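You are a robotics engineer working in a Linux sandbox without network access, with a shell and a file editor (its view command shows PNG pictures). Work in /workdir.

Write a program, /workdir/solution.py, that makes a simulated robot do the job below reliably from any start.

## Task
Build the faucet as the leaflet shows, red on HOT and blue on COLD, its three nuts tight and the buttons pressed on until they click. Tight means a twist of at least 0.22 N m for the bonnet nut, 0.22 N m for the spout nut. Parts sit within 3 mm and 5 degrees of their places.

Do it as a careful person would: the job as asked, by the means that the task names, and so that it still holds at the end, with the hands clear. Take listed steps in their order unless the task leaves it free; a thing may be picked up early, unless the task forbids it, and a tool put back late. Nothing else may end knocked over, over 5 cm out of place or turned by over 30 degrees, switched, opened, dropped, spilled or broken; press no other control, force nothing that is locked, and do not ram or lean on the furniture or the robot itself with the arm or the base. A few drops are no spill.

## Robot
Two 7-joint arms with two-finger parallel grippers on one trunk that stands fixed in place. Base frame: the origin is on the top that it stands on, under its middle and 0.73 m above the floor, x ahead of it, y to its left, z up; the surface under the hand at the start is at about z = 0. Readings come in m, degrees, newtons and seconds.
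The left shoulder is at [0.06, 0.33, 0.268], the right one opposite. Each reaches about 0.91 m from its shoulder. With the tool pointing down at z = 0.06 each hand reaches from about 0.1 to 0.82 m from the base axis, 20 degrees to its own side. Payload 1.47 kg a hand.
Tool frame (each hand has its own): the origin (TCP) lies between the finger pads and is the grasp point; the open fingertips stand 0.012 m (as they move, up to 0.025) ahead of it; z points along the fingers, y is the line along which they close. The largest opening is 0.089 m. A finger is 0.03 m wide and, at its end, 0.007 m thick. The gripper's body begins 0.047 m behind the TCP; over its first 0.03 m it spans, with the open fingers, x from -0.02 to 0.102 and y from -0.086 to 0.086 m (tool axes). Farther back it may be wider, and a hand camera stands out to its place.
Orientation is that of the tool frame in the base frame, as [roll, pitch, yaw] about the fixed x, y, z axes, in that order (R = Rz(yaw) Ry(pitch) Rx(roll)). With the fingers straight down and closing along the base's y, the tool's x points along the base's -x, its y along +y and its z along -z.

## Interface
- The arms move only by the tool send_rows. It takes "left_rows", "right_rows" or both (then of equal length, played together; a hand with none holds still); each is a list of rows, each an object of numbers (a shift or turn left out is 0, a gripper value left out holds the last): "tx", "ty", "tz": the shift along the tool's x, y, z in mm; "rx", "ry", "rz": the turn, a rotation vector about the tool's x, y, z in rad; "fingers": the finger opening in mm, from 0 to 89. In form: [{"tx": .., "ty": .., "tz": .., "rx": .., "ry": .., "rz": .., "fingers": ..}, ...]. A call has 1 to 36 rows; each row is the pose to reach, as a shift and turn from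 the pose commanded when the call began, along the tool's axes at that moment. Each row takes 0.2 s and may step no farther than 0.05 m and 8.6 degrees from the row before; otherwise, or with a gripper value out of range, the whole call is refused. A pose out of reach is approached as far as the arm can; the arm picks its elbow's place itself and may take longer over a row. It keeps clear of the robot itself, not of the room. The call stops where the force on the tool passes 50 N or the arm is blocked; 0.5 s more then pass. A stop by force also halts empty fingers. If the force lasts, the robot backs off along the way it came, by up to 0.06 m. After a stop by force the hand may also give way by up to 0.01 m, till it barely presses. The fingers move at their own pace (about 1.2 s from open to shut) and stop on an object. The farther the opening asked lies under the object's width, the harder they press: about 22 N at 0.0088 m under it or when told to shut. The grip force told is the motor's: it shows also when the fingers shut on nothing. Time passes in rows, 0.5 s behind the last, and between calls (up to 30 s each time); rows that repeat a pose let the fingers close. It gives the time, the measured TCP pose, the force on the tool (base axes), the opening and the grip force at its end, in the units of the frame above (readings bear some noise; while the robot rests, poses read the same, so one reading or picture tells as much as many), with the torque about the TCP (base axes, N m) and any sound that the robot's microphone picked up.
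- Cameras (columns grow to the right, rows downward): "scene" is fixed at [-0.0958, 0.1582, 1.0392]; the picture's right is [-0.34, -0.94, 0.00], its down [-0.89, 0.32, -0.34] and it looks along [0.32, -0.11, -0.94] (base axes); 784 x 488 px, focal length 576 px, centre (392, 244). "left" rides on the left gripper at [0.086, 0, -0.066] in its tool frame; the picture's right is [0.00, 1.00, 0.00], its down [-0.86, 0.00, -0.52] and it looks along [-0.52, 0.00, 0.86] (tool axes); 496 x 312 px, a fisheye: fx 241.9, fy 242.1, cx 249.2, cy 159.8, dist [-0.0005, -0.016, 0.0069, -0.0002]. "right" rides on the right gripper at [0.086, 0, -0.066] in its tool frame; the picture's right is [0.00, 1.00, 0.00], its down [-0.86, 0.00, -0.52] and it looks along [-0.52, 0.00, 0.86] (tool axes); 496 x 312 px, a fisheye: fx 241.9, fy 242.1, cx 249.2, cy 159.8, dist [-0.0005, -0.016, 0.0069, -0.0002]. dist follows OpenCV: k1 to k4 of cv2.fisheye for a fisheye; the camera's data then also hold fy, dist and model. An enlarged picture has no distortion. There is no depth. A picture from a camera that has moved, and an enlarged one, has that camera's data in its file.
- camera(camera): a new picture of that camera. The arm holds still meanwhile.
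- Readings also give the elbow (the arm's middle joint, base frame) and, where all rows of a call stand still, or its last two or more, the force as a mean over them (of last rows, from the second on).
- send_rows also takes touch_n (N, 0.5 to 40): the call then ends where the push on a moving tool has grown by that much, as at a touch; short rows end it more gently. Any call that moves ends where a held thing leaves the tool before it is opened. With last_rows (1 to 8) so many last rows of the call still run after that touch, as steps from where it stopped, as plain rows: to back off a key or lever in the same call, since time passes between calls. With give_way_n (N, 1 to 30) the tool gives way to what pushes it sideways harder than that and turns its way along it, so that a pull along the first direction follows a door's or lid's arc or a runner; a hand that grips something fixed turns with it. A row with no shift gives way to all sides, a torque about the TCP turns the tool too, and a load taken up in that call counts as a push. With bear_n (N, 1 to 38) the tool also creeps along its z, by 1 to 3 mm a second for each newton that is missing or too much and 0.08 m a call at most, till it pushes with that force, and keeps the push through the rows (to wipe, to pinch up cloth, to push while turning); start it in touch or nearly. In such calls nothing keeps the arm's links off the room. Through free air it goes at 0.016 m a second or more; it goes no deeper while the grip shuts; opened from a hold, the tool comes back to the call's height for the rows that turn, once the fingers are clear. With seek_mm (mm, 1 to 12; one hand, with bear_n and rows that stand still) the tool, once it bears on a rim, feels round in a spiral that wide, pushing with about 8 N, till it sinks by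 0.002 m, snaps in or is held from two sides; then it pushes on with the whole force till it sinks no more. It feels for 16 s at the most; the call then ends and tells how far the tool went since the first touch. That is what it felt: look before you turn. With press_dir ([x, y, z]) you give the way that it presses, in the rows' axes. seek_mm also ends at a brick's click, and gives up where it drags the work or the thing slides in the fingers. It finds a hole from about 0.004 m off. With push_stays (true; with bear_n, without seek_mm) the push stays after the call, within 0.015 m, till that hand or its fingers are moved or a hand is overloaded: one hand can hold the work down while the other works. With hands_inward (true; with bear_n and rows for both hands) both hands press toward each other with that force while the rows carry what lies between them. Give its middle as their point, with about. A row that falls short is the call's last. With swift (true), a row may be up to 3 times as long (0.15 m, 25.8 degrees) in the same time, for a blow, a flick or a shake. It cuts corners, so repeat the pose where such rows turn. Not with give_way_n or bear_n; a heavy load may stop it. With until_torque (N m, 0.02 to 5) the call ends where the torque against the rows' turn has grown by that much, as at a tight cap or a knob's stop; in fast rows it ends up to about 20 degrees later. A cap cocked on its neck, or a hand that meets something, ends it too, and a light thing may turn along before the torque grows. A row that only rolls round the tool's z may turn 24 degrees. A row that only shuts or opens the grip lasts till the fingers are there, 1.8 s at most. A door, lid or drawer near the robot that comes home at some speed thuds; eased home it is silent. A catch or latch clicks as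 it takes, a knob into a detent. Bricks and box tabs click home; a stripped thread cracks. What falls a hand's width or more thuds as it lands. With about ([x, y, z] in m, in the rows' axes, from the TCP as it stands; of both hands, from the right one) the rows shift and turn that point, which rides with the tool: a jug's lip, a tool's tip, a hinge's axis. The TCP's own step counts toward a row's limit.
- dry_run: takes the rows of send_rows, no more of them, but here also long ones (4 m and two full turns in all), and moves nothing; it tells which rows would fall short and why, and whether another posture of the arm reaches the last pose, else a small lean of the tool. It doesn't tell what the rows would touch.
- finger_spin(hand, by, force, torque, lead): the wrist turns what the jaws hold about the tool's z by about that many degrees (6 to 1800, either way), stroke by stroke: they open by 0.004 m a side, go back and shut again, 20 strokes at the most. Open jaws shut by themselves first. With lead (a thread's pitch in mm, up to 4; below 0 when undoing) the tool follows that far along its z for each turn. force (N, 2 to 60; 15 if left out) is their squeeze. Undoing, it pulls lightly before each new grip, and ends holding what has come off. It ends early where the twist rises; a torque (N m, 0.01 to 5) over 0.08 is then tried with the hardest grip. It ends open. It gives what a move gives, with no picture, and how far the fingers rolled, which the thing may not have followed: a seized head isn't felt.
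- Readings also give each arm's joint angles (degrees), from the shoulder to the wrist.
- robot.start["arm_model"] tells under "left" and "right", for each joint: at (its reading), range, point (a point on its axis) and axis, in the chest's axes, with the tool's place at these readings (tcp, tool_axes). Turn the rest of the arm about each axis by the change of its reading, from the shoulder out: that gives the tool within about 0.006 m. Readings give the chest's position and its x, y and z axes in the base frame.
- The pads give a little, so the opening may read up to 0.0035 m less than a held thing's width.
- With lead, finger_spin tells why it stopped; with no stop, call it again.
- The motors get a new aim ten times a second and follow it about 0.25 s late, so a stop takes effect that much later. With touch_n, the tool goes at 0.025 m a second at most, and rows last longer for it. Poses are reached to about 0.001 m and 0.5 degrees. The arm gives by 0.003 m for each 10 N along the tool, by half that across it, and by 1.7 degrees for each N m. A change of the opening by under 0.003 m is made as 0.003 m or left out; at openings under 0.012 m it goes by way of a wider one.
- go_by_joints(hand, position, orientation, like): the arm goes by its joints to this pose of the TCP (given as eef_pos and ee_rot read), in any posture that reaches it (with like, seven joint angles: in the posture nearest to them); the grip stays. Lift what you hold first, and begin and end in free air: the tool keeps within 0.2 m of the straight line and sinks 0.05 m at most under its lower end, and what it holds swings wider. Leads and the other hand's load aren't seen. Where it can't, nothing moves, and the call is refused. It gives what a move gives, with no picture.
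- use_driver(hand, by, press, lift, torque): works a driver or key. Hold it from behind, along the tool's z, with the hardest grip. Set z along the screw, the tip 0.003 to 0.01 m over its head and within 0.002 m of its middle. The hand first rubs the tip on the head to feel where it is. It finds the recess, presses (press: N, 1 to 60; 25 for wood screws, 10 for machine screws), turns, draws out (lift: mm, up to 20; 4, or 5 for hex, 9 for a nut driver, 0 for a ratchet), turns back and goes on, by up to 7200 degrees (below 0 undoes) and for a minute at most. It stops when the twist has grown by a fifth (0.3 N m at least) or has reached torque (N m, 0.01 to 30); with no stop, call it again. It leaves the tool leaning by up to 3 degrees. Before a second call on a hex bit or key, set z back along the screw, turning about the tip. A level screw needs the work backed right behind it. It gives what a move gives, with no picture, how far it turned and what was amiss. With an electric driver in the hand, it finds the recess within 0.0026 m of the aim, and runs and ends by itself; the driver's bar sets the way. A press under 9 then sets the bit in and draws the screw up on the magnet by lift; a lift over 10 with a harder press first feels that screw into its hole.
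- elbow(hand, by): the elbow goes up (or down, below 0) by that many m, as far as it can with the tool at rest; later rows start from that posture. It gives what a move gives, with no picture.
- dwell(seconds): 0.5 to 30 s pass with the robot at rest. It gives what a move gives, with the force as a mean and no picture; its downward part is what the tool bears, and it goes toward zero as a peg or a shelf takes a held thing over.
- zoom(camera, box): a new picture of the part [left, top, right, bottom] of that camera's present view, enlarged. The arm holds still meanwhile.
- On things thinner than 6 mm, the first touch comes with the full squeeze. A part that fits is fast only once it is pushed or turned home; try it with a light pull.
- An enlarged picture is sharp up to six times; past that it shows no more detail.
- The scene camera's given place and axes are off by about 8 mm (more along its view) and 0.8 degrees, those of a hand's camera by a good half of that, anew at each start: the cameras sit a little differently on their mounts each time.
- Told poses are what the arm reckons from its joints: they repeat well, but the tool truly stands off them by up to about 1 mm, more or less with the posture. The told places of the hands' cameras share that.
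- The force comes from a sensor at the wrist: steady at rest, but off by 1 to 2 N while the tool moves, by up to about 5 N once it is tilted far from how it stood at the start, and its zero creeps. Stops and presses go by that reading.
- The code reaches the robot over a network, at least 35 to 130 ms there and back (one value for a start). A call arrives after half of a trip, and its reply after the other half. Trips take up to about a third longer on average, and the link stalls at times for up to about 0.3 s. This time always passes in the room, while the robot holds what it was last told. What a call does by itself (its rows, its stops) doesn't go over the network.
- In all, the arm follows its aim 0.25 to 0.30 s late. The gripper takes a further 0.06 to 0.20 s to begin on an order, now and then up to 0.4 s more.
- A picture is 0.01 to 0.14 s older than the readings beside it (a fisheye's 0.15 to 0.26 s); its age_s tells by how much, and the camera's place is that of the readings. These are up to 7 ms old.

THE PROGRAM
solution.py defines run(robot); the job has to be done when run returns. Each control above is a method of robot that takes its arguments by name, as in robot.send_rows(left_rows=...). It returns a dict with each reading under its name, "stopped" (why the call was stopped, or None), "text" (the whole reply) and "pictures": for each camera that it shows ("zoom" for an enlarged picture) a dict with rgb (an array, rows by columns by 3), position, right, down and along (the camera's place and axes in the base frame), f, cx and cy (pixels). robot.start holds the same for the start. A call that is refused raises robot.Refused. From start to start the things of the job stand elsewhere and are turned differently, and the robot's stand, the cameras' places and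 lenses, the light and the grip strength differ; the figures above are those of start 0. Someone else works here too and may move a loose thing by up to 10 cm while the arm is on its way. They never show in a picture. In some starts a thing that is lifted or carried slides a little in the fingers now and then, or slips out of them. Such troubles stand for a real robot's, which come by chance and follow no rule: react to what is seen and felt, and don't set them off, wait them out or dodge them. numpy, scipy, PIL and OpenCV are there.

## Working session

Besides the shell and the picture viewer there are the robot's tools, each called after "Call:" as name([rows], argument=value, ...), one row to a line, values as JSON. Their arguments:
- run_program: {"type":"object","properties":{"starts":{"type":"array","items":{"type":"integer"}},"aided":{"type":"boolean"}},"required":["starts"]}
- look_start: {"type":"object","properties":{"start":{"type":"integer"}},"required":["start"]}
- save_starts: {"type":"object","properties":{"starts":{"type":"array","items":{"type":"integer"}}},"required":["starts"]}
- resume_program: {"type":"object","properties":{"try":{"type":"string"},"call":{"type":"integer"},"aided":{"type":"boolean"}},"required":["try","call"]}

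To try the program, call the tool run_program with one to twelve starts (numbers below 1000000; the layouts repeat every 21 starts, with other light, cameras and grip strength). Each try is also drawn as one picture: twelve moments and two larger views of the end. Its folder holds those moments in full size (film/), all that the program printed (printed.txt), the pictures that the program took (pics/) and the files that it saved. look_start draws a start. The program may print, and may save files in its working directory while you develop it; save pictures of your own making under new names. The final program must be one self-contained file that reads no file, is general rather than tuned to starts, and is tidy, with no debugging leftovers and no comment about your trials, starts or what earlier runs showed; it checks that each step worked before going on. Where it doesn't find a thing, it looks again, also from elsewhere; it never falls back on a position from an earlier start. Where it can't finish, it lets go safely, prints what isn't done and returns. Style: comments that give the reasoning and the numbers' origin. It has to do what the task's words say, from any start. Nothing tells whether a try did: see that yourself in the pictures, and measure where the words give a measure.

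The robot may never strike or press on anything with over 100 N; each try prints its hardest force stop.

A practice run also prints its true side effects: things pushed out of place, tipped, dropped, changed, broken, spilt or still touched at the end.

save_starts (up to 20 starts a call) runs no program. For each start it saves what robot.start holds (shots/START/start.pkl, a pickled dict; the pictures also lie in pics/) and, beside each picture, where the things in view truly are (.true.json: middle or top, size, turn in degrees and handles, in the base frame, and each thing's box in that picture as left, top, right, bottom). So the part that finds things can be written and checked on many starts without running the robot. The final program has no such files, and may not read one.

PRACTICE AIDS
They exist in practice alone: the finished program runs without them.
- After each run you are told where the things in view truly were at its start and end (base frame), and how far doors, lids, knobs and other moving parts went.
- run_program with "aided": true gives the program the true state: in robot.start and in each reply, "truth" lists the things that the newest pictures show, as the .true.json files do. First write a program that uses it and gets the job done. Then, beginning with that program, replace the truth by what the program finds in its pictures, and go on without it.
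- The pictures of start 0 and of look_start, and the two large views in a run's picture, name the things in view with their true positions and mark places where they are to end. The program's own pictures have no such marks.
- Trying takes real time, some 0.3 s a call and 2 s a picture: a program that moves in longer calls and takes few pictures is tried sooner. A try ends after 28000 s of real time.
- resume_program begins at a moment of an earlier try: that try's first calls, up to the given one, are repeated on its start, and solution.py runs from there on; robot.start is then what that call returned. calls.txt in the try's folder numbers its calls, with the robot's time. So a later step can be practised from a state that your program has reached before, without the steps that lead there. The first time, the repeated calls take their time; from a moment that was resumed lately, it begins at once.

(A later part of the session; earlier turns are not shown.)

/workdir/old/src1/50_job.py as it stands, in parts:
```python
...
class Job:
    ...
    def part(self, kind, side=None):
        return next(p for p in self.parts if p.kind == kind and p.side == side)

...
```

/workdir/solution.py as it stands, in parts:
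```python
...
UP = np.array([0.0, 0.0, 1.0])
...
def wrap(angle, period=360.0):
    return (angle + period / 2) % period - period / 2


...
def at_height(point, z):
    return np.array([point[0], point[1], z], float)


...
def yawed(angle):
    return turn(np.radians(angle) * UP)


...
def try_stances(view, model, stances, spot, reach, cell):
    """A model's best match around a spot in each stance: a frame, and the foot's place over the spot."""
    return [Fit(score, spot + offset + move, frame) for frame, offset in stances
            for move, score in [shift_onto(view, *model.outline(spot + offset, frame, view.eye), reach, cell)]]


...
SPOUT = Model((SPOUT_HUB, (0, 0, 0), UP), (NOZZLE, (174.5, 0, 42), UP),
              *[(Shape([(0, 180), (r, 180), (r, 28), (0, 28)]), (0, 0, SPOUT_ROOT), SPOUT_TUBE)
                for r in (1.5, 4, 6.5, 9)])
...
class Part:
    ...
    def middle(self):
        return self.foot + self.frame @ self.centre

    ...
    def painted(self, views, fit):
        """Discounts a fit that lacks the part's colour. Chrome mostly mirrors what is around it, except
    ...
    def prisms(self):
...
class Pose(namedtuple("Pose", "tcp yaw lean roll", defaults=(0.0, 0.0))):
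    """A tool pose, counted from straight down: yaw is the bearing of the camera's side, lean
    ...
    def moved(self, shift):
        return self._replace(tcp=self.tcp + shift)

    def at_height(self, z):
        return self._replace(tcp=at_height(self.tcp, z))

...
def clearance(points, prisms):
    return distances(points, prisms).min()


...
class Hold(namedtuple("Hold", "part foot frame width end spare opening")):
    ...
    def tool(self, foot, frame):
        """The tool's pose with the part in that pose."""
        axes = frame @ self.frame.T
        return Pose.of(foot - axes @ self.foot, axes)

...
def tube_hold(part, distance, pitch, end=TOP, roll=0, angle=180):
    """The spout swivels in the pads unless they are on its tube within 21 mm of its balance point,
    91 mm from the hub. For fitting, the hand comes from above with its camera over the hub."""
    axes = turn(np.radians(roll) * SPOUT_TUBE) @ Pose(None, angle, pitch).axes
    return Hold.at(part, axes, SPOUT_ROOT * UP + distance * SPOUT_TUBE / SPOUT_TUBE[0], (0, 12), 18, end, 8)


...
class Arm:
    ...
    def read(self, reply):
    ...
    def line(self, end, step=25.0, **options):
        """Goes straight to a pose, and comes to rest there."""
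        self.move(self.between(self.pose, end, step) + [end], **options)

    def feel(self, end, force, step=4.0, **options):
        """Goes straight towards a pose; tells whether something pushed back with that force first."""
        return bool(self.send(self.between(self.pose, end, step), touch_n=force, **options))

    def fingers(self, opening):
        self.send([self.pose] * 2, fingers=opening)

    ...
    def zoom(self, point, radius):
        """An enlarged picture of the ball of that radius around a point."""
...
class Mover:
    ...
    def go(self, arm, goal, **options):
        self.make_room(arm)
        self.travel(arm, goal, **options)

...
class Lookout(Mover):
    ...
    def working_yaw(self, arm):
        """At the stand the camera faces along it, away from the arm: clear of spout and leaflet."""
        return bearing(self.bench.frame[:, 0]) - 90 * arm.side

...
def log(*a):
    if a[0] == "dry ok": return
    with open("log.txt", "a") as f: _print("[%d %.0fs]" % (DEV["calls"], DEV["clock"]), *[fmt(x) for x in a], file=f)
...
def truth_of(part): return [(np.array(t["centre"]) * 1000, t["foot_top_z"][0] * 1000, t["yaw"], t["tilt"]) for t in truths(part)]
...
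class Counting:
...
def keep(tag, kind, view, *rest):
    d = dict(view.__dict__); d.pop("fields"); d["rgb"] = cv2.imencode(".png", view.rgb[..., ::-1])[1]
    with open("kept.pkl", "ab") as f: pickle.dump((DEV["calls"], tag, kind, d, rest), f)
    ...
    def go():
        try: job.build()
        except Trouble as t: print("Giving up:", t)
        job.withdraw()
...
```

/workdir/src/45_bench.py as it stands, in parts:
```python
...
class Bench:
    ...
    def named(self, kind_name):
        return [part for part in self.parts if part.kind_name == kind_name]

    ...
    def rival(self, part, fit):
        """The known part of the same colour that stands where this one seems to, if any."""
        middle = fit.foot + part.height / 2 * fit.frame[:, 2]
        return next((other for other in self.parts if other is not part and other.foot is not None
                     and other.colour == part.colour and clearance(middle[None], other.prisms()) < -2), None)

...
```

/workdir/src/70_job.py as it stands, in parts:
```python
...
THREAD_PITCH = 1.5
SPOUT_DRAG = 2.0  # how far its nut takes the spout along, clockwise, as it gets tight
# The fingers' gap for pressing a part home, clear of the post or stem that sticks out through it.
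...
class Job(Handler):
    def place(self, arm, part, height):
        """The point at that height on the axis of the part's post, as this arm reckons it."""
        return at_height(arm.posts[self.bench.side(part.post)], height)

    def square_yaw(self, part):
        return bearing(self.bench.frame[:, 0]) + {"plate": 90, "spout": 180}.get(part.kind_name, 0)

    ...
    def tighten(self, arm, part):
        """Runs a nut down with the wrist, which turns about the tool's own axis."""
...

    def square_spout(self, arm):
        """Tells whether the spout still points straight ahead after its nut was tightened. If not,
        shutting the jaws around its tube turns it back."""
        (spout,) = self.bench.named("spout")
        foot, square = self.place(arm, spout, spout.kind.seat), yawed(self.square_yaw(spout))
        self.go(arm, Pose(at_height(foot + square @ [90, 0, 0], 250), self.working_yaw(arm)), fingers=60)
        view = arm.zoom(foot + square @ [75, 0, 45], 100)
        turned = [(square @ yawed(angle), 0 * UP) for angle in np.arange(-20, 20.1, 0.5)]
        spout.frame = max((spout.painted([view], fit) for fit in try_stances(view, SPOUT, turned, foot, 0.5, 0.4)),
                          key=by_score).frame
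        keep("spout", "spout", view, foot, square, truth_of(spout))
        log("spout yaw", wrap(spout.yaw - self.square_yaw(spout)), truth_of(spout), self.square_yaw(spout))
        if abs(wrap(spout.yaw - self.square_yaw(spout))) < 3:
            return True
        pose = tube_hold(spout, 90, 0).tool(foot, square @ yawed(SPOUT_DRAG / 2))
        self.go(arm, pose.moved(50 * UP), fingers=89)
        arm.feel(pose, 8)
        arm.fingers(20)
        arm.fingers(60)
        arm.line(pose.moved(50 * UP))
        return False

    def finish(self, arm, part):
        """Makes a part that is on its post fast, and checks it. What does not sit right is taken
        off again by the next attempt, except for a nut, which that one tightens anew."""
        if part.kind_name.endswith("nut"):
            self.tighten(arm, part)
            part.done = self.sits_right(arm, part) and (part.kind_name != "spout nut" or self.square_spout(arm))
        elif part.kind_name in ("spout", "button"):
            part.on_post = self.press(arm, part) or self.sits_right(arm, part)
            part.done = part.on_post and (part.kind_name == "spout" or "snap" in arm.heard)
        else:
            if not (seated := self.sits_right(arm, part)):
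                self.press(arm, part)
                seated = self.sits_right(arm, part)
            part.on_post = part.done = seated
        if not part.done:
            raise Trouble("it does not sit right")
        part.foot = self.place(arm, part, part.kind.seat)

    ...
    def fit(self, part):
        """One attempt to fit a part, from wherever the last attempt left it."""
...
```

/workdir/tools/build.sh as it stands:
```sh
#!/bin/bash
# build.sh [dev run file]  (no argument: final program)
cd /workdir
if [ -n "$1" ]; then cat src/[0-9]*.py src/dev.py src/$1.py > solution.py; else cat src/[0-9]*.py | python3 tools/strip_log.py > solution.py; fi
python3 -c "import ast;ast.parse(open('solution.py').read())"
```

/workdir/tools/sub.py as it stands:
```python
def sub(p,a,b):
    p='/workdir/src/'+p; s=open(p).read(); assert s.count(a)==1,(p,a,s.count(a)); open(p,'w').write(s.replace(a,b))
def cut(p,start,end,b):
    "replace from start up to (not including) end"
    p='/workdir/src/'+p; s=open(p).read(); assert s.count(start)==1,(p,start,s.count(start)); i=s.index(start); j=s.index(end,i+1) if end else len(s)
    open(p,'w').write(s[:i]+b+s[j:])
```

```bash
cd /workdir && python3 - <<'E'
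exec(open('tools/sub.py').read())
sub('70_job.py','SPOUT_DRAG = 2.0 ','SPOUT_DRAG = 3.7 ')
cut('70_job.py','    def square_spout(self, arm):','    def finish(self, arm, part):','''    def spout_turn(self, arm, spout):
        """Looks how far the spout is turned from straight ahead."""
        foot, square = self.place(arm, spout, spout.kind.seat), yawed(self.square_yaw(spout))
        self.go(arm, Pose(at_height(foot + square @ [90, 0, 0], 250), self.working_yaw(arm)), fingers=60)
        view = arm.zoom(foot + square @ [75, 0, 45], 100)
        turned = [(square @ yawed(angle), 0 * UP) for angle in np.arange(-20, 20.1, 0.5)]
        spout.frame = max((spout.painted([view], fit) for fit in try_stances(view, SPOUT, turned, foot, 0.5, 0.4)),
                          key=by_score).frame
        keep("spout", "spout", view, foot, square, truth_of(spout))
        log("spout yaw", wrap(spout.yaw - self.square_yaw(spout)), truth_of(spout), self.square_yaw(spout))
        return wrap(spout.yaw - self.square_yaw(spout))

    def square_spout(self, arm, nut):
        """Tells whether the spout points straight ahead. Where its nut has taken it too far or not far
        enough, shutting the jaws around its tube turns it back, and the nut is tightened again."""
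        (spout,) = self.bench.named("spout")
        # A tight nut that is tried again moves the spout by about a degree.
        pose = tube_hold(spout, 90, 0).tool(self.place(arm, spout, spout.kind.seat), yawed(self.square_yaw(spout) + 1))
        for _ in range(2):
            if abs(self.spout_turn(arm, spout)) < 1.75:  # that much moves its middle by 2.5 mm
                return True
            self.go(arm, pose.moved(50 * UP), fingers=89)
            arm.feel(pose, 8)
            arm.fingers(20)
            arm.fingers(60)
            arm.line(pose.moved(50 * UP))
            self.tighten(arm, nut)
        return abs(self.spout_turn(arm, spout)) < 4

''')
sub('70_job.py','self.square_spout(arm))','self.square_spout(arm, part))')
sub('45_bench.py','''        middle = fit.foot + part.height / 2 * fit.frame[:, 2]
        return next((other for other in self.parts if other is not part and other.foot is not None
                     and other.colour == part.colour and clearance(middle[None], other.prisms()) < -2), None)''','''        core = fit.foot + np.outer([0.25, 0.5, 0.75], part.height * fit.frame[:, 2])
        return next((other for other in self.parts if other is not part and other.foot is not None
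                     and other.colour == part.colour and clearance(core, other.prisms()) < -2), None)''')
E
grep -n "rival(" src/*.py; tools/build.sh; awk 'length>120' solution.py; tools/build.sh dev_run
```

```text
src/45_bench.py:223:    def rival(self, part, fit):
src/45_bench.py:249:        return sunk < slack and clearance(outline, bearers) < slack and not pierced and not self.rival(part, fit)
```

Call:
run_program(starts=[219,220,221,222,223,224,225,226,227,228,229,230])

```text
start 219: the program ran to its end; ended at 1287 s after 585 calls; force stops 0; side effects: none; picture: runs/056_start219/film.png
truly, at the start (base frame, m): cover plate middle [0.225, -0.013, 0.007], turned -98.0 degrees; valve seal middle [0.066, -0.123, 0.007], turned -67.0 degrees; hot cartridge middle [0.171, 0.208, 0.037], turned -89.0 degrees; valve shroud middle [0.267, -0.191, 0.025], turned -100.0 degrees; cross handle middle [0.391, 0.147, 0.008], turned -99.0 degrees; valve seal middle [0.075, -0.198, 0.007], turned -105.0 degrees; cold cartridge middle [0.169, 0.308, 0.037], turned -89.0 degrees; valve shroud middle [0.211, -0.329, 0.025], turned -83.0 degrees; cross handle middle [0.396, 0.288, 0.008], turned -65.0 degrees; spray diverter middle [0.17, 0.258, 0.022], turned -89.0 degrees; bearing ring middle [0.429, -0.33, 0.004], turned -91.0 degrees; swivel spout middle [0.389, 0.406, 0.056], turned -79.0 degrees; bonnet nut middle [0.264, 0.211, 0.009], turned -63.0 degrees; hot button middle [0.355, -0.247, 0.006], turned -115.0 degrees; bonnet nut middle [0.266, 0.32, 0.009], turned -83.0 degrees; cold button middle [0.444, -0.118, 0.006], turned -118.0 degrees
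truly, at the end (base frame, m): cover plate middle [0.31, 0.001, 0.07], turned -90.0 degrees; valve seal middle [0.309, 0.103, 0.08], turned -88.0 degrees; hot cartridge middle [0.31, 0.102, 0.119], turned -89.0 degrees; valve shroud middle [0.31, -0.101, 0.102], turned -91.0 degrees; cross handle middle [0.31, -0.102, 0.135], turned -180.0 degrees; cold cartridge middle [0.311, -0.102, 0.119], turned -134.0 degrees; valve shroud middle [0.31, 0.102, 0.102], turned -38.0 degrees; cross handle middle [0.31, 0.102, 0.135], turned -90.0 degrees; spray diverter middle [0.31, 0.0, 0.116], turned -134.0 degrees; bearing ring middle [0.31, 0.0, 0.081], turned -35.0 degrees; swivel spout middle [0.227, 0.0, 0.127], turned -90.0 degrees; bonnet nut middle [0.31, -0.102, 0.109], turned 129.0 degrees; hot button middle [0.31, 0.102, 0.149], turned -72.0 degrees; bonnet nut middle [0.31, 0.102, 0.109], turned -137.0 degrees; cold button middle [0.311, -0.102, 0.149], turned -118.0 degrees; spout nut middle [0.31, 0.0, 0.128], turned -95.0 degrees
Trouble with the ring: the fingers did not close on it
The faucet is built.

start 220: the program ran to its end; ended at 1274 s after 584 calls; force stops 0; side effects: none; picture: runs/056_start220/film.png
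truly, at the start (base frame, m): cover plate middle [0.184, 0.014, 0.007], turned -69.0 degrees; valve seal middle [0.169, -0.211, 0.007], turned -114.0 degrees; hot cartridge middle [0.166, 0.199, 0.037], turned -102.0 degrees; valve shroud middle [0.263, -0.17, 0.025], turned -100.0 degrees; cross handle middle [0.352, 0.201, 0.008], turned -55.0 degrees; valve seal middle [0.114, -0.237, 0.007], turned -62.0 degrees; cold cartridge middle [0.186, 0.297, 0.037], turned -102.0 degrees; valve shroud middle [0.282, -0.323, 0.025], turned -79.0 degrees; cross handle middle [0.358, 0.307, 0.008], turned -10.0 degrees; spray diverter middle [0.176, 0.248, 0.022], turned -102.0 degrees; bearing ring middle [0.46, -0.296, 0.004], turned -63.0 degrees; swivel spout middle [0.282, 0.407, 0.056], turned -88.0 degrees; bonnet nut middle [0.262, 0.208, 0.009], turned -88.0 degrees; hot button middle [0.34, -0.283, 0.006], turned -67.0 degrees; bonnet nut middle [0.257, 0.284, 0.009], turned -91.0 degrees; cold button middle [0.283, -0.233, 0.006], turned -64.0 degrees
truly, at the end (base frame, m): cover plate middle [0.31, 0.001, 0.07], turned -90.0 degrees; valve seal middle [0.311, 0.102, 0.08], turned -96.0 degrees; hot cartridge middle [0.31, 0.102, 0.119], turned -102.0 degrees; valve shroud middle [0.31, -0.102, 0.102], turned -90.0 degrees; cross handle middle [0.31, 0.102, 0.135], turned -180.0 degrees; valve seal middle [0.311, -0.101, 0.08], turned 87.0 degrees; cold cartridge middle [0.311, -0.102, 0.119], turned -143.0 degrees; valve shroud middle [0.31, 0.102, 0.102], turned -30.0 degrees; cross handle middle [0.311, -0.102, 0.135], turned -90.0 degrees; spray diverter middle [0.311, 0.0, 0.116], turned -129.0 degrees; bearing ring middle [0.31, 0.0, 0.081], turned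 96.0 degrees; swivel spout middle [0.228, 0.001, 0.127], turned -91.0 degrees; bonnet nut middle [0.31, 0.102, 0.109], turned -118.0 degrees; hot button middle [0.31, 0.102, 0.149], turned 8.0 degrees; bonnet nut middle [0.31, -0.102, 0.109], turned -154.0 degrees; cold button middle [0.311, -0.102, 0.149], turned -44.0 degrees
Trouble with the cold seal: the fingers did not close on it
The faucet is built.

start 221: the program ran to its end; ended at 1528 s after 772 calls; force stops 0; side effects: none; picture: runs/056_start221/film.png
truly, at the start (base frame, m): cover plate middle [0.233, -0.071, 0.007], turned -87.0 degrees; valve seal middle [0.157, -0.131, 0.007], turned -82.0 degrees; hot cartridge middle [0.196, 0.134, 0.037], turned -87.0 degrees; valve shroud middle [0.333, -0.258, 0.025], turned -101.0 degrees; cross handle middle [0.466, 0.142, 0.008], turned -90.0 degrees; valve seal middle [0.275, -0.288, 0.007], turned -81.0 degrees; cold cartridge middle [0.19, 0.233, 0.037], turned -87.0 degrees; valve shroud middle [0.318, -0.368, 0.025], turned -108.0 degrees; cross handle middle [0.441, 0.244, 0.008], turned -29.0 degrees; spray diverter middle [0.193, 0.184, 0.022], turned -87.0 degrees; bearing ring middle [0.562, -0.313, 0.004], turned -78.0 degrees; swivel spout middle [0.427, 0.359, 0.056], turned -108.0 degrees; bonnet nut middle [0.311, 0.15, 0.009], turned -107.0 degrees; hot button middle [0.45, -0.351, 0.006], turned -106.0 degrees; bonnet nut middle [0.263, 0.221, 0.009], turned -71.0 degrees; cold button middle [0.473, -0.172, 0.006], turned -73.0 degrees
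truly, at the end (base frame, m): cover plate middle [0.36, -0.049, 0.07], turned -90.0 degrees; valve seal middle [0.36, 0.052, 0.08], turned -98.0 degrees; hot cartridge middle [0.36, 0.052, 0.119], turned -72.0 degrees; valve shroud middle [0.36, -0.152, 0.102], turned -71.0 degrees; cross handle middle [0.36, -0.152, 0.135], turned -180.0 degrees; valve seal middle [0.36, -0.152, 0.08], turned -45.0 degrees; cold cartridge middle [0.36, -0.152, 0.119], turned -112.0 degrees; valve shroud middle [0.36, 0.052, 0.102], turned -2.0 degrees; cross handle middle [0.36, 0.052, 0.135], turned -90.0 degrees; spray diverter middle [0.36, -0.05, 0.116], turned -87.0 degrees; bearing ring middle [0.36, -0.05, 0.081], turned -25.0 degrees; swivel spout middle [0.278, -0.049, 0.127], turned -91.0 degrees; bonnet nut middle [0.36, -0.152, 0.109], turned -147.0 degrees; hot button middle [0.36, 0.052, 0.151], turned -1.0 degrees; bonnet nut middle [0.36, 0.052, 0.109], turned -108.0 degrees; cold button middle [0.36, -0.152, 0.149], turned 2.0 degrees
Trouble with the hot seal: it is not on its post
Trouble with the hot seal: it is nowhere to be seen
The faucet is built.

start 222: the program ran to its end; ended at 1446 s after 716 calls; force stops 0; side effects: none; picture: runs/056_start222/film.png
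truly, at the start (base frame, m): cover plate middle [0.228, -0.184, 0.007], turned -86.0 degrees; valve seal middle [0.198, -0.347, 0.007], turned -79.0 degrees; hot cartridge middle [0.168, 0.026, 0.037], turned -57.0 degrees; valve shroud middle [0.337, -0.352, 0.025], turned -73.0 degrees; cross handle middle [0.426, 0.059, 0.008], turned -82.0 degrees; valve seal middle [0.166, -0.393, 0.007], turned -90.0 degrees; cold cartridge middle [0.113, 0.109, 0.037], turned -57.0 degrees; valve shroud middle [0.304, -0.439, 0.025], turned -74.0 degrees; cross handle middle [0.43, 0.154, 0.008], turned -46.0 degrees; spray diverter middle [0.141, 0.067, 0.022], turned -57.0 degrees; bearing ring middle [0.468, -0.428, 0.004], turned -72.0 degrees; swivel spout middle [0.227, 0.246, 0.056], turned -80.0 degrees; bonnet nut middle [0.325, 0.05, 0.009], turned -82.0 degrees; hot button middle [0.375, -0.427, 0.006], turned -89.0 degrees; bonnet nut middle [0.309, 0.131, 0.009], turned -117.0 degrees; cold button middle [0.482, -0.333, 0.006], turned -96.0 degrees
truly, at the end (base frame, m): cover plate middle [0.36, -0.149, 0.07], turned -90.0 degrees; valve seal middle [0.36, -0.048, 0.08], turned 14.0 degrees; hot cartridge middle [0.36, -0.048, 0.119], turned -36.0 degrees; valve shroud middle [0.36, -0.047, 0.102], turned 17.0 degrees; cross handle middle [0.36, -0.048, 0.135], turned -91.0 degrees; valve seal middle [0.359, -0.252, 0.08], turned 65.0 degrees; cold cartridge middle [0.36, -0.252, 0.119], turned -41.0 degrees; valve shroud middle [0.36, -0.251, 0.102], turned 32.0 degrees; cross handle middle [0.36, -0.252, 0.135], turned -87.0 degrees; spray diverter middle [0.359, -0.15, 0.116], turned -126.0 degrees; bearing ring middle [0.36, -0.15, 0.081], turned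 -10.0 degrees; swivel spout middle [0.278, -0.151, 0.127], turned -90.0 degrees; bonnet nut middle [0.36, -0.252, 0.109], turned -129.0 degrees; hot button middle [0.36, -0.048, 0.149], turned 22.0 degrees; bonnet nut middle [0.36, -0.048, 0.109], turned -152.0 degrees; cold button middle [0.361, -0.252, 0.151], turned -51.0 degrees
Trouble with the diverter: it slipped out of the fingers
Trouble with the diverter: the arm fell short of its goal
Trouble with the hot seal: the fingers did not close on it
Trouble with the hot seal: it is not on its post
Trouble with the cold seal: the fingers did not close on it
The faucet is built.

start 223: the program ran to its end; ended at 1415 s after 604 calls; force stops 0; side effects: none; picture: runs/056_start223/film.png
truly, at the start (base frame, m): cover plate middle [0.242, -0.062, 0.007], turned -107.0 degrees; valve seal middle [0.147, -0.175, 0.007], turned -79.0 degrees; hot cartridge middle [0.175, 0.118, 0.037], turned -120.0 degrees; valve shroud middle [0.324, -0.255, 0.025], turned -124.0 degrees; cross handle middle [0.367, 0.142, 0.008], turned -88.0 degrees; valve seal middle [0.308, -0.351, 0.007], turned -111.0 degrees; cold cartridge middle [0.225, 0.205, 0.037], turned -120.0 degrees; valve shroud middle [0.184, -0.25, 0.025], turned -105.0 degrees; cross handle middle [0.395, 0.25, 0.008], turned -46.0 degrees; spray diverter middle [0.2, 0.162, 0.022], turned -120.0 degrees; bearing ring middle [0.498, -0.37, 0.004], turned -89.0 degrees; swivel spout middle [0.278, 0.375, 0.056], turned -80.0 degrees; bonnet nut middle [0.3, 0.153, 0.009], turned -98.0 degrees; hot button middle [0.516, -0.279, 0.006], turned -90.0 degrees; bonnet nut middle [0.302, 0.217, 0.009], turned -76.0 degrees; cold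 button middle [0.385, -0.304, 0.006], turned -85.0 degrees
truly, at the end (base frame, m): cover plate middle [0.36, -0.05, 0.07], turned -90.0 degrees; valve seal middle [0.36, -0.152, 0.08], turned -79.0 degrees; hot cartridge middle [0.36, 0.052, 0.119], turned -105.0 degrees; valve shroud middle [0.36, 0.053, 0.102], turned -89.0 degrees; cross handle middle [0.36, -0.152, 0.135], turned -89.0 degrees; valve seal middle [0.36, 0.051, 0.08], turned 0.0 degrees; cold cartridge middle [0.36, -0.151, 0.119], turned -140.0 degrees; valve shroud middle [0.361, -0.152, 0.102], turned -90.0 degrees; cross handle middle [0.36, 0.052, 0.135], turned -90.0 degrees; spray diverter middle [0.36, -0.05, 0.116], turned -131.0 degrees; bearing ring middle [0.36, -0.05, 0.081], turned 91.0 degrees; swivel spout middle [0.277, -0.049, 0.127], turned -91.0 degrees; bonnet nut middle [0.36, -0.152, 0.109], turned -136.0 degrees; hot button middle [0.36, 0.052, 0.149], turned -45.0 degrees; bonnet nut middle [0.36, 0.052, 0.109], turned -117.0 degrees; cold button middle [0.36, -0.151, 0.151], turned -39.0 degrees
Trouble with the cold seal: the fingers did not close on it
Trouble with the cold handle: it slipped out of the fingers
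The faucet is built.

start 224: the program ran to its end; ended at 1151 s after 487 calls; force stops 0; side effects: none; picture: runs/056_start224/film.png
truly, at the start (base frame, m): cover plate middle [0.226, 0.063, 0.007], turned -71.0 degrees; valve seal middle [0.252, -0.138, 0.007], turned -63.0 degrees; hot cartridge middle [0.257, 0.249, 0.037], turned -83.0 degrees; valve shroud middle [0.317, -0.137, 0.025], turned -83.0 degrees; cross handle middle [0.453, 0.168, 0.008], turned -61.0 degrees; valve seal middle [0.162, -0.105, 0.007], turned -73.0 degrees; cold cartridge middle [0.244, 0.348, 0.037], turned -83.0 degrees; valve shroud middle [0.338, -0.217, 0.025], turned -58.0 degrees; cross handle middle [0.449, 0.294, 0.008], turned -30.0 degrees; spray diverter middle [0.25, 0.298, 0.022], turned -83.0 degrees; bearing ring middle [0.56, -0.216, 0.004], turned -122.0 degrees; swivel spout middle [0.22, 0.459, 0.056], turned -65.0 degrees; bonnet nut middle [0.325, 0.255, 0.009], turned -90.0 degrees; hot button middle [0.43, -0.249, 0.006], turned -104.0 degrees; bonnet nut middle [0.321, 0.348, 0.009], turned -92.0 degrees; cold button middle [0.531, -0.101, 0.006], turned -94.0 degrees
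truly, at the end (base frame, m): cover plate middle [0.36, 0.05, 0.07], turned -90.0 degrees; valve seal middle [0.36, -0.052, 0.08], turned -53.0 degrees; hot cartridge middle [0.36, 0.152, 0.119], turned -97.0 degrees; valve shroud middle [0.36, -0.052, 0.102], turned -78.0 degrees; cross handle middle [0.36, -0.052, 0.135], turned -179.0 degrees; valve seal middle [0.36, 0.152, 0.08], turned -39.0 degrees; cold cartridge middle [0.36, -0.052, 0.119], turned -137.0 degrees; valve shroud middle [0.36, 0.153, 0.102], turned -23.0 degrees; cross handle middle [0.361, 0.152, 0.135], turned -88.0 degrees; spray diverter middle [0.36, 0.05, 0.116], turned -127.0 degrees; bearing ring middle [0.36, 0.05, 0.081], turned -80.0 degrees; swivel spout middle [0.278, 0.048, 0.127], turned -89.0 degrees; bonnet nut middle [0.36, -0.052, 0.109], turned -143.0 degrees; hot button middle [0.36, 0.152, 0.149], turned -59.0 degrees; bonnet nut middle [0.36, 0.152, 0.109], turned -163.0 degrees; cold button middle [0.36, -0.052, 0.149], turned -80.0 degrees
The faucet is built.

start 225: the program ran to its end; ended at 1227 s after 518 calls; force stops 0; side effects: none; picture: runs/056_start225/film.png
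truly, at the start (base frame, m): cover plate middle [0.241, -0.075, 0.007], turned -87.0 degrees; valve seal middle [0.167, -0.19, 0.007], turned -62.0 degrees; hot cartridge middle [0.177, 0.111, 0.037], turned -74.0 degrees; valve shroud middle [0.313, -0.27, 0.025], turned -77.0 degrees; cross handle middle [0.394, 0.153, 0.008], turned -77.0 degrees; valve seal middle [0.246, -0.3, 0.007], turned -123.0 degrees; cold cartridge middle [0.149, 0.207, 0.037], turned -74.0 degrees; valve shroud middle [0.302, -0.374, 0.025], turned -86.0 degrees; cross handle middle [0.403, 0.243, 0.008], turned -35.0 degrees; spray diverter middle [0.163, 0.159, 0.022], turned -74.0 degrees; bearing ring middle [0.538, -0.248, 0.004], turned -121.0 degrees; swivel spout middle [0.331, 0.377, 0.056], turned -63.0 degrees; bonnet nut middle [0.261, 0.184, 0.009], turned -86.0 degrees; hot button middle [0.371, -0.374, 0.006], turned -74.0 degrees; bonnet nut middle [0.318, 0.258, 0.009], turned -90.0 degrees; cold button middle [0.397, -0.245, 0.006], turned -89.0 degrees
truly, at the end (base frame, m): cover plate middle [0.36, -0.051, 0.07], turned -90.0 degrees; valve seal middle [0.359, 0.053, 0.08], turned -63.0 degrees; hot cartridge middle [0.361, 0.052, 0.119], turned -59.0 degrees; valve shroud middle [0.36, 0.053, 0.102], turned -37.0 degrees; cross handle middle [0.361, 0.052, 0.135], turned -90.0 degrees; valve seal middle [0.36, -0.152, 0.08], turned -79.0 degrees; cold cartridge middle [0.36, -0.152, 0.119], turned -74.0 degrees; valve shroud middle [0.36, -0.152, 0.102], turned 33.0 degrees; cross handle middle [0.361, -0.152, 0.135], turned -90.0 degrees; spray diverter middle [0.36, -0.05, 0.116], turned -66.0 degrees; bearing ring middle [0.36, -0.05, 0.081], turned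 89.0 degrees; swivel spout middle [0.278, -0.05, 0.127], turned -90.0 degrees; bonnet nut middle [0.36, 0.052, 0.109], turned -105.0 degrees; hot button middle [0.361, 0.052, 0.149], turned 46.0 degrees; bonnet nut middle [0.36, -0.152, 0.109], turned -149.0 degrees; cold button middle [0.36, -0.152, 0.149], turned 0.0 degrees
Trouble with the hot bonnet nut: the fingers did not close on it
The faucet is built.

start 226: the program ran to its end; ended at 1170 s after 491 calls; force stops 0; side effects: none; picture: runs/056_start226/film.png
truly, at the start (base frame, m): cover plate middle [0.251, -0.031, 0.007], turned -85.0 degrees; valve seal middle [0.245, -0.246, 0.007], turned -124.0 degrees; hot cartridge middle [0.143, 0.008, 0.037], turned -73.0 degrees; valve shroud middle [0.304, -0.264, 0.025], turned -99.0 degrees; cross handle middle [0.465, 0.147, 0.008], turned -106.0 degrees; valve seal middle [0.13, -0.254, 0.007], turned -57.0 degrees; cold cartridge middle [0.114, 0.104, 0.037], turned -73.0 degrees; valve shroud middle [0.246, -0.366, 0.025], turned -93.0 degrees; cross handle middle [0.395, 0.268, 0.008], turned -67.0 degrees; spray diverter middle [0.128, 0.056, 0.022], turned -73.0 degrees; bearing ring middle [0.512, -0.349, 0.004], turned -79.0 degrees; swivel spout middle [0.278, 0.369, 0.056], turned -80.0 degrees; bonnet nut middle [0.321, 0.174, 0.009], turned -86.0 degrees; hot button middle [0.433, -0.345, 0.006], turned -74.0 degrees; bonnet nut middle [0.217, 0.244, 0.009], turned -62.0 degrees; cold button middle [0.461, -0.18, 0.006], turned -64.0 degrees
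truly, at the end (base frame, m): cover plate middle [0.36, -0.049, 0.07], turned -90.0 degrees; valve seal middle [0.361, 0.052, 0.08], turned -84.0 degrees; hot cartridge middle [0.36, 0.052, 0.119], turned -98.0 degrees; valve shroud middle [0.359, 0.053, 0.102], turned -64.0 degrees; cross handle middle [0.36, -0.152, 0.135], turned 180.0 degrees; valve seal middle [0.36, -0.153, 0.08], turned -32.0 degrees; cold cartridge middle [0.36, -0.152, 0.119], turned -50.0 degrees; valve shroud middle [0.361, -0.152, 0.102], turned -83.0 degrees; cross handle middle [0.36, 0.052, 0.135], turned -90.0 degrees; spray diverter middle [0.36, -0.05, 0.116], turned -49.0 degrees; bearing ring middle [0.36, -0.05, 0.081], turned 25.0 degrees; swivel spout middle [0.278, -0.052, 0.127], turned -89.0 degrees; bonnet nut middle [0.36, -0.152, 0.109], turned -128.0 degrees; hot button middle [0.36, 0.052, 0.149], turned 31.0 degrees; bonnet nut middle [0.36, 0.052, 0.109], turned -94.0 degrees; cold button middle [0.36, -0.152, 0.149], turned -1.0 degrees
The faucet is built.

start 227: the program ran to its end; ended at 1089 s after 461 calls; force stops 0; side effects: none; picture: runs/056_start227/film.png
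truly, at the start (base frame, m): cover plate middle [0.244, -0.085, 0.007], turned -113.0 degrees; valve seal middle [0.118, -0.145, 0.007], turned -103.0 degrees; hot cartridge middle [0.25, 0.155, 0.037], turned -62.0 degrees; valve shroud middle [0.44, -0.119, 0.025], turned -121.0 degrees; cross handle middle [0.408, 0.157, 0.008], turned -77.0 degrees; valve seal middle [0.356, -0.299, 0.007], turned -113.0 degrees; cold cartridge middle [0.203, 0.243, 0.037], turned -62.0 degrees; valve shroud middle [0.179, -0.27, 0.025], turned -110.0 degrees; cross handle middle [0.352, 0.247, 0.008], turned -46.0 degrees; spray diverter middle [0.227, 0.199, 0.022], turned -62.0 degrees; bearing ring middle [0.577, -0.252, 0.004], turned -87.0 degrees; swivel spout middle [0.356, 0.361, 0.056], turned -95.0 degrees; bonnet nut middle [0.251, 0.086, 0.009], turned -86.0 degrees; hot button middle [0.351, -0.363, 0.006], turned -89.0 degrees; bonnet nut middle [0.325, 0.152, 0.009], turned -111.0 degrees; cold button middle [0.42, -0.282, 0.006], turned -97.0 degrees
truly, at the end (base frame, m): cover plate middle [0.36, -0.05, 0.07], turned -90.0 degrees; valve seal middle [0.36, -0.151, 0.08], turned -121.0 degrees; hot cartridge middle [0.36, 0.052, 0.119], turned -62.0 degrees; valve shroud middle [0.36, 0.052, 0.102], turned -151.0 degrees; cross handle middle [0.359, -0.152, 0.135], turned 180.0 degrees; valve seal middle [0.359, 0.053, 0.08], turned -59.0 degrees; cold cartridge middle [0.36, -0.152, 0.119], turned -87.0 degrees; valve shroud middle [0.36, -0.152, 0.102], turned -95.0 degrees; cross handle middle [0.36, 0.052, 0.135], turned -90.0 degrees; spray diverter middle [0.36, -0.05, 0.116], turned -76.0 degrees; bearing ring middle [0.36, -0.05, 0.081],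 turned -54.0 degrees; swivel spout middle [0.278, -0.05, 0.127], turned -90.0 degrees; bonnet nut middle [0.36, 0.052, 0.109], turned -107.0 degrees; hot button middle [0.36, 0.052, 0.151], turned 32.0 degrees; bonnet nut middle [0.36, -0.152, 0.109], turned -153.0 degrees; cold button middle [0.36, -0.152, 0.149], turned -67.0 degrees
The faucet is built.

start 228: the program ran to its end; ended at 439 s after 268 calls; force stops 0; side effects: none; picture: runs/056_start228/film.png
truly, at the start (base frame, m): cover plate middle [0.209, 0.015, 0.007], turned -80.0 degrees; valve seal middle [0.154, -0.173, 0.007], turned -68.0 degrees; hot cartridge middle [0.099, 0.129, 0.037], turned -77.0 degrees; valve shroud middle [0.283, -0.183, 0.025], turned -92.0 degrees; cross handle middle [0.365, 0.193, 0.008], turned -49.0 degrees; valve seal middle [0.2, -0.179, 0.007], turned -84.0 degrees; cold cartridge middle [0.077, 0.227, 0.037], turned -77.0 degrees; valve shroud middle [0.326, -0.339, 0.025], turned -86.0 degrees; cross handle middle [0.274, 0.228, 0.008], turned -72.0 degrees; spray diverter middle [0.088, 0.178, 0.022], turned -77.0 degrees; bearing ring middle [0.389, -0.324, 0.004], turned -92.0 degrees; swivel spout middle [0.363, 0.381, 0.056], turned -87.0 degrees; bonnet nut middle [0.198, 0.219, 0.009], turned -116.0 degrees; hot button middle [0.277, -0.244, 0.006], turned -66.0 degrees; bonnet nut middle [0.213, 0.309, 0.009], turned -94.0 degrees; cold button middle [0.396, -0.237, 0.006], turned -89.0 degrees
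truly, at the end (base frame, m): cover plate middle [0.311, 0.0, 0.07], turned -90.0 degrees; valve seal middle [0.154, -0.173, 0.007], turned -68.0 degrees; hot cartridge middle [0.099, 0.129, 0.037], turned -77.0 degrees; valve shroud middle [0.283, -0.183, 0.025], turned -92.0 degrees; cross handle middle [0.365, 0.193, 0.008], turned -49.0 degrees; valve seal middle [0.2, -0.179, 0.007], turned -84.0 degrees; cold cartridge middle [0.077, 0.227, 0.037], turned -77.0 degrees; valve shroud middle [0.326, -0.339, 0.025], turned -86.0 degrees; cross handle middle [0.274, 0.228, 0.008], turned -72.0 degrees; spray diverter middle [0.088, 0.178, 0.022], turned -77.0 degrees; bearing ring middle [0.389, -0.324, 0.004], turned -92.0 degrees; swivel spout middle [0.363, 0.381, 0.056], turned -87.0 degrees; bonnet nut middle [0.198, 0.219, 0.009], turned -116.0 degrees; hot button middle [0.277, -0.244, 0.006], turned -66.0 degrees; bonnet nut middle [0.213, 0.309, 0.009], turned -94.0 degrees; cold button middle [0.396, -0.237, 0.006], turned -89.0 degrees
Trouble with the diverter: it is not where it was seen
Trouble with the diverter: it is not where it was seen
Trouble with the diverter: it is not where it was seen
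Trouble with the diverter: it is not where it was seen
Trouble with the diverter: it is not where it was seen
Trouble with the diverter: it is not where it was seen
Trouble with the diverter: it is not where it was seen
Trouble with the diverter: it is not where it was seen
Trouble with the diverter: it is not where it was seen
Trouble with the diverter: it is not where it was seen
Giving up: 10 attempts at the diverter have failed
Not done: diverter, hot seal, cold seal, hot cartridge, cold cartridge, ring, hot bonnet nut, cold bonnet nut, spout, hot shroud, cold shroud, spout nut, hot handle, cold handle, hot button, cold button

start 229: the program ran to its end; ended at 1243 s after 563 calls; force stops 0; side effects: none; picture: runs/056_start229/film.png
truly, at the start (base frame, m): cover plate middle [0.197, 0.021, 0.007], turned -75.0 degrees; valve seal middle [0.189, -0.139, 0.007], turned -105.0 degrees; hot cartridge middle [0.044, 0.095, 0.037], turned -116.0 degrees; valve shroud middle [0.265, -0.201, 0.025], turned -81.0 degrees; cross handle middle [0.406, 0.159, 0.008], turned -58.0 degrees; valve seal middle [0.097, -0.235, 0.007], turned -107.0 degrees; cold cartridge middle [0.088, 0.184, 0.037], turned -116.0 degrees; valve shroud middle [0.119, -0.16, 0.025], turned -73.0 degrees; cross handle middle [0.405, 0.263, 0.008], turned -19.0 degrees; spray diverter middle [0.066, 0.139, 0.022], turned -116.0 degrees; bearing ring middle [0.38, -0.343, 0.004], turned -58.0 degrees; swivel spout middle [0.398, 0.423, 0.056], turned -88.0 degrees; bonnet nut middle [0.258, 0.197, 0.009], turned -94.0 degrees; hot button middle [0.422, -0.194, 0.006], turned -85.0 degrees; bonnet nut middle [0.226, 0.283, 0.009], turned -81.0 degrees; cold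 button middle [0.338, -0.197, 0.006], turned -115.0 degrees
truly, at the end (base frame, m): cover plate middle [0.31, 0.001, 0.07], turned -90.0 degrees; valve seal middle [0.309, 0.102, 0.08], turned -90.0 degrees; valve shroud middle [0.31, -0.102, 0.102], turned -66.0 degrees; cross handle middle [0.311, -0.102, 0.135], turned -89.0 degrees; cold cartridge middle [0.31, -0.101, 0.119], turned -96.0 degrees; valve shroud middle [0.31, 0.102, 0.102], turned -73.0 degrees; cross handle middle [0.31, 0.101, 0.135], turned -91.0 degrees; bearing ring middle [0.31, 0.0, 0.081], turned 67.0 degrees; swivel spout middle [0.228, -0.003, 0.127], turned -88.0 degrees; bonnet nut middle [0.31, 0.102, 0.109], turned -119.0 degrees; hot button middle [0.31, 0.102, 0.149], turned -46.0 degrees; bonnet nut middle [0.31, -0.102, 0.109], turned -145.0 degrees; cold button middle [0.31, -0.101, 0.149], turned -100.0 degrees; spout nut middle [0.31, 0.0, 0.128], turned -82.0 degrees; garden tank middle [0.318, -0.74, 0.036], turned -90.0 degrees; peat plug middle [0.19, -0.566, 0.036], turned -90.0 degrees
Trouble with the cold seal: the fingers did not close on it
The faucet is built.

start 230: the program ran to its end; ended at 1250 s after 559 calls; force stops 0; side effects: none; picture: runs/056_start230/film.png
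truly, at the start (base frame, m): cover plate middle [0.164, 0.018, 0.007], turned -82.0 degrees; valve seal middle [0.245, -0.112, 0.007], turned -90.0 degrees; hot cartridge middle [0.185, 0.201, 0.037], turned -83.0 degrees; valve shroud middle [0.269, -0.221, 0.025], turned -91.0 degrees; cross handle middle [0.437, 0.175, 0.008], turned -98.0 degrees; valve seal middle [0.175, -0.274, 0.007], turned -114.0 degrees; cold cartridge middle [0.174, 0.301, 0.037], turned -83.0 degrees; valve shroud middle [0.266, -0.329, 0.025], turned -77.0 degrees; cross handle middle [0.383, 0.295, 0.008], turned -5.0 degrees; spray diverter middle [0.18, 0.251, 0.022], turned -83.0 degrees; bearing ring middle [0.367, -0.333, 0.004], turned -62.0 degrees; swivel spout middle [0.326, 0.426, 0.056], turned -89.0 degrees; bonnet nut middle [0.251, 0.195, 0.009], turned -81.0 degrees; hot button middle [0.393, -0.24, 0.006], turned -77.0 degrees; bonnet nut middle [0.263, 0.296, 0.009], turned -76.0 degrees; cold button middle [0.393, -0.188, 0.006], turned -58.0 degrees
truly, at the end (base frame, m): cover plate middle [0.31, 0.001, 0.07], turned -90.0 degrees; valve seal middle [0.311, -0.102, 0.08], turned -86.0 degrees; hot cartridge middle [0.31, 0.102, 0.119], turned -84.0 degrees; valve shroud middle [0.31, 0.102, 0.102], turned -61.0 degrees; cross handle middle [0.31, 0.102, 0.135], turned -88.0 degrees; valve seal middle [0.31, 0.103, 0.08], turned -30.0 degrees; cold cartridge middle [0.31, -0.102, 0.119], turned -129.0 degrees; valve shroud middle [0.31, -0.101, 0.102], turned -42.0 degrees; cross handle middle [0.311, -0.102, 0.135], turned -90.0 degrees; spray diverter middle [0.309, 0.0, 0.116], turned -101.0 degrees; bearing ring middle [0.31, 0.0, 0.081], turned 58.0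 degrees; swivel spout middle [0.228, -0.002, 0.127], turned -89.0 degrees; bonnet nut middle [0.31, 0.102, 0.109], turned -126.0 degrees; hot button middle [0.31, 0.102, 0.149], turned -34.0 degrees; bonnet nut middle [0.31, -0.102, 0.109], turned -148.0 degrees; cold button middle [0.31, -0.102, 0.149], turned -28.0 degrees
The faucet is built.
```

```bash
cd /workdir; cp -r src old/src11; awk '/===== diverter/{f=1} f' runs/056_start228/log.txt | grep -v "elbow\|=====\|PRINT" | cut -c1-190 | head -32; grep "found" runs/056_start228/log.txt | sed -n '6,8p' | cut -c1-150
```

```text
[143 238s] plan diverter left ([ 94.9 145.8 124.2] -75.00 -24.00 0.00) end 0 pitch 24.00 14
[146 244s] look diverter 0.00 [ 87.8 159.8   4.9] off [  1.6 -18.5  -0.1] yaw 0.00 0.00
[156 258s] inspect diverter [ 86.2 178.3   0. ] 0.31 -> 0.88 [ 87.2 177.8  21.9] tilt 0.14 ()
[157 258s] plan diverter left ([ 96.  145.1 124. ] -75.01 -24.13 -0.03) end 0 pitch 24.00 14
[160 267s] look diverter 0.00 [ 87.6 161.8   4.7] off [  0.4 -16.   -0.2] yaw 0.00 0.00
[169 280s] inspect diverter [ 87.2 177.8   0. ] 0.38 -> 0.88 [ 87.5 178.   21.9] tilt 0.13 ()
[170 280s] plan diverter left ([ 96.4 145.4 124. ] -75.03 -24.06 -0.12) end 0 pitch 24.00 14
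[173 290s] look diverter 0.00 [ 87.8 160.1   4.9] off [  0.4 -17.9  -0. ] yaw 0.00 0.00
[182 299s] inspect diverter [ 87.5 178.    0. ] 0.37 -> 0.76 [ 86.9 178.   21.9] tilt 0.69 ()
[183 299s] plan diverter left ([ 97.5 145.  123.8] -73.64 -24.53 -0.45) end 0 pitch 24.00 14
[186 306s] look diverter 0.00 [ 85.4 161.1   4.8] off [ -1.4 -16.9  -0.1] yaw 76.45 76.45
[195 318s] inspect diverter [ 86.9 178.    0. ] 0.32 -> 0.88 [ 87.7 177.5  22.1] tilt 0.14 ()
[196 318s] plan diverter left ([ 96.4 145.3 124.3] -75.01 -23.87 -0.04) end 0 pitch 24.00 14
[199 327s] look diverter 0.00 [ 87.  160.4   5.1] off [ -0.7 -17.1  -0. ] yaw 120.00 120.00
[208 339s] inspect diverter [ 87.7 177.5   0. ] 0.35 -> 0.89 [ 87.3 177.8  21.8] tilt 0.28 ()
[209 339s] plan diverter left ([ 96.3 145.7 124.1] -75.05 -23.86 -0.25) end 0 pitch 24.00 13
[212 350s] look diverter 0.00 [ 87.  161.    4.6] off [ -0.3 -16.8  -0.2] yaw 0.00 0.00
[221 360s] inspect diverter [ 87.3 177.8   0. ] 0.37 -> 0.77 [ 86.8 177.8  22.1] tilt 1.22 ()
[222 360s] plan diverter left ([ 97.8 144.3 123.9] -74.44 -24.86 -0.88) end 0 pitch 24.00 13
[225 367s] look diverter 0.00 [ 85.8 161.    5.1] off [ -0.6 -16.9  -0.1] yaw 75.74 75.74
[234 378s] inspect diverter [ 86.8 177.8   0. ] 0.29 -> 0.90 [ 87.3 177.8  21.8] tilt 0.13 ()
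[235 378s] plan diverter left ([ 96.2 145.3 123.9] -75.03 -24.06 -0.12) end 0 pitch 24.00 14
[238 387s] look diverter 0.00 [ 86.8 160.8   4.8] off [ -0.5 -17.    0. ] yaw 0.00 0.00
[247 400s] inspect diverter [ 87.3 177.8   0. ] 0.36 -> 0.88 [ 87.1 177.9  21.8] tilt 0.19 ()
[248 400s] plan diverter left ([ 96.1 145.4 124. ] -75.04 -24.05 -0.18) end 0 pitch 24.00 14
[251 409s] look diverter 0.00 [ 87.9 160.1   4.8] off [  0.9 -17.8  -0. ] yaw -0.00 -0.00
[260 419s] inspect diverter [ 87.1 177.9   0. ] 0.41 -> 0.77 [ 87.4 177.3  22.5] tilt 0.56 ()
[261 419s] plan diverter left ([ 96.8 144.2 124.4] -75.06 -24.47 -0.31) end 0 pitch 24.00 14
[264 427s] look diverter 0.00 [ 87.7 159.6   5.5] off [  0.5 -17.8   0. ] yaw 0.00 0.00
[107 135s] found seal black (0.90 0.89 0.45 0.27 0.19 0.14)
[107 135s] found cartridge red (0.73 0.34 0.11 0.04 0.01 0.00)
[107 135s] found cartridge blue (0.69 0.28 0.13 0.11 0.02 0.00)
```

```bash
cd /workdir && awk '/===== hot seal/{f=1} /===== cold seal/{f=0} f' runs/056_start221/log.txt | grep -v "elbow\|leads\|not at\|dry\|=====" | cut -c1-180 | head -30; echo; awk '/===== diverter/{f=1} /===== cold seal/{f=0} f' runs/056_start222/log.txt | grep -v "elbow\|leads\|not at\|dry\|=====" | cut -c1-180 | head -48
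```

```text
[152 225s] plan hot seal right ([ 161.4 -124.3  103.9] 60.00 -8.00 0.00) end 0 pitch 8.00 29
[155 230s] look hot seal 0.72 [ 158.  -130.3    0.3] off [1.3 2.2 0.3] yaw 0.00 0.00
[158 237s] gripped hot seal 15.90 28.20 [-0.3 -0.2  0.2]
[163 243s] in hand hot seal 0.25 shift [ 0.1  0.7 -0.1] gap 15.90 
[165 247s] lowered hot seal [  0.6  -0.5 101.6] force [ 0.  -0.2  0.8] (49.71 -8.10 -0.10) 
[169 251s] bore 0.50 0.00 ()
[169 251s] PRINT Trouble with the hot seal: it is not on its post
[172 252s] bore 0.69 0.00 ()
[181 260s] inspect hot seal [361.3  52.5  77. ] 0.57 -> 0.27 [359.7  52.9 113.3] tilt 0.49 ()
[184 264s] inspect hot seal [361.3  52.5  77. ] 0.35 -> 0.01 [364.5  50.3  90. ] tilt 0.00 ()
[298 437s] unwind left [-79.3 -13.4  16.5 105.1   3.8  87.5 -93.5]
[344 498s] inspect hot seal [ 335.  -141.1    0. ] 0.28 -> 0.09 [ 322.9 -150.    57.6] tilt 9.24 ()
[454 657s] PRINT Trouble with the hot seal: it is nowhere to be seen
[458 664s] bore 0.97 0.00 ()
[461 666s] bore 0.94 0.00 ()

[144 214s] plan diverter right ([140.5  67.1 127.9] 90.00 0.00 0.00) end 0 pitch 0.00 37
[147 218s] look diverter 0.92 [138.7  67.5   5.1] off [-1.8  0.4  0.1] yaw 0.00 0.00
[150 224s] gripped diverter 12.30 28.10 [ 0.1 -0.1  0.3]
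[153 229s]    reply (heard: thud stopped in row 12 (right hand): the held thing left the tool)
[153 229s] DROPPED diverter [317.7 -44.  129.2] ([317.6 -43.9 175. ] 63.70 -0.00 -0.20)
[154 232s] PRINT Trouble with the diverter: it slipped out of the fingers
[163 242s] inspect diverter [317.7 -44.   77. ] 0.41 -> 0.29 [352.3 -25.5  63.1] tilt 12.55 ()
[166 247s] inspect diverter [317.7 -44.   77. ] 0.35 -> 0.12 [296.3 -24.   60.1] tilt 91.89 ()
[180 267s] inspect diverter [271.5  -3.1   0. ] 0.59 -> 0.70 [272.2  -2.8   6.7] tilt 91.60 ()
[184 278s] plan diverter left ([256.7 -12.1 107. ] -148.80 0.00 0.02) end 0 pitch 90.00 20
[187 284s] look diverter 0.83 [289.6   6.5   6.5] off [ 2.9  0.4 -0. ] yaw -58.81 -58.80
[190 290s] gripped diverter 12.30 27.30 [ 0.3 -0.2  0.3]
[202 301s] meet diverter ([347.6  17.6 280. ] 135.00 -0.00 90.00) ([365.3 -28.3 280. ] 135.00 90.00 0.00) 1
[204 309s]    reply (the right wrist leant on something, up to 32 N hardest press of base, trunk or arm so far: 32 N)
[204 309s] short [ -4.3   0.6 -10.1] [   3.9   38.1   -8.1   84.4   61.8  130.  -136.6]
[205 310s]    reply (the right wrist leant on something, up to 57 N hardest press of base, trunk or arm so far: 57 N)
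[205 310s] short [ -2.9   0.2 -10. ] [   3.8   37.9   -7.9   84.9   61.8  129.7 -137.1]
[205 310s] PRINT Trouble with the diverter: the arm fell short of its goal
[207 319s]    reply (the right wrist leant on something, up to 57 N hardest press of base, trunk or arm so far: 57 N)
[207 319s] short [-0.9 -0.2  4.6] [ -8.  -15.2 -42.2 103.4 -13.1  90.5 -78.8]
[208 320s]    reply (hardest press of base, trunk or arm so far: 57 N)
[211 327s]    reply (hardest press of base, trunk or arm so far: 57 N)
[212 329s]    reply (hardest press of base, trunk or arm so far: 57 N)
[212 329s] set down diverter [242.6 -99.5   6.4] [ 0.6  0.1 -0.1] [0.3 0.5 0.8]
[213 331s]    reply (hardest press of base, trunk or arm so far: 57 N)
[214 332s]    reply (hardest press of base, trunk or arm so far: 57 N)
[215 334s]    reply (hardest press of base, trunk or arm so far: 57 N)
[218 339s]    reply (hardest press of base, trunk or arm so far: 57 N)
[220 340s]    reply (hardest press of base, trunk or arm so far: 57 N)
[223 342s]    reply (hardest press of base, trunk or arm so far: 57 N)
[224 342s] inspect diverter [225.6 -99.8   0. ] 0.59 -> 0.72 [224.7 -99.2   6. ] tilt 91.00 ()
[225 342s] plan diverter left ([242.7 -98.7 107. ] 1.29 0.00 -0.05) end 1 pitch 90.00 28
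[227 348s]    reply (hardest press of base, trunk or arm so far: 57 N)
[228 348s] look diverter 0.86 [242.5 -99.2   6.8] off [ 0.7 -0.3  0.3] yaw -88.75 -88.71
[229 351s]    reply (hardest press of base, trunk or arm so far: 57 N)
[230 353s]    reply (hardest press of base, trunk or arm so far: 57 N)
[231 354s]    reply (hardest press of base, trunk or arm so far: 57 N)
[231 354s] gripped diverter 12.30 27.80 [-0.1 -0.2  0.2]
[232 356s]    reply (hardest press of base, trunk or arm so far: 57 N)
[235 362s]    reply (hardest press of base, trunk or arm so far: 57 N)
[236 363s]    reply (hardest press of base, trunk or arm so far: 57 N)
[237 363s] meet diverter ([330.   17.6 297.6] 90.00 -45.00 -0.00) ([330.  -31.1 317.1] 0.00 0.00 45.00) 0
[239 367s]    reply (hardest press of base, trunk or arm so far: 57 N)
[240 369s]    reply (hardest press of base, trunk or arm so far: 57 N)
[242 371s]    reply (hardest press of base, trunk or arm so far: 57 N)
[243 371s] met diverter 0.70 off [-3.5  1.5  0.1] 0.69 
[244 372s]    reply (hardest press of base, trunk or arm so far: 57 N)
[245 374s]    reply (hardest press of base, trunk or arm so far: 57 N)
```

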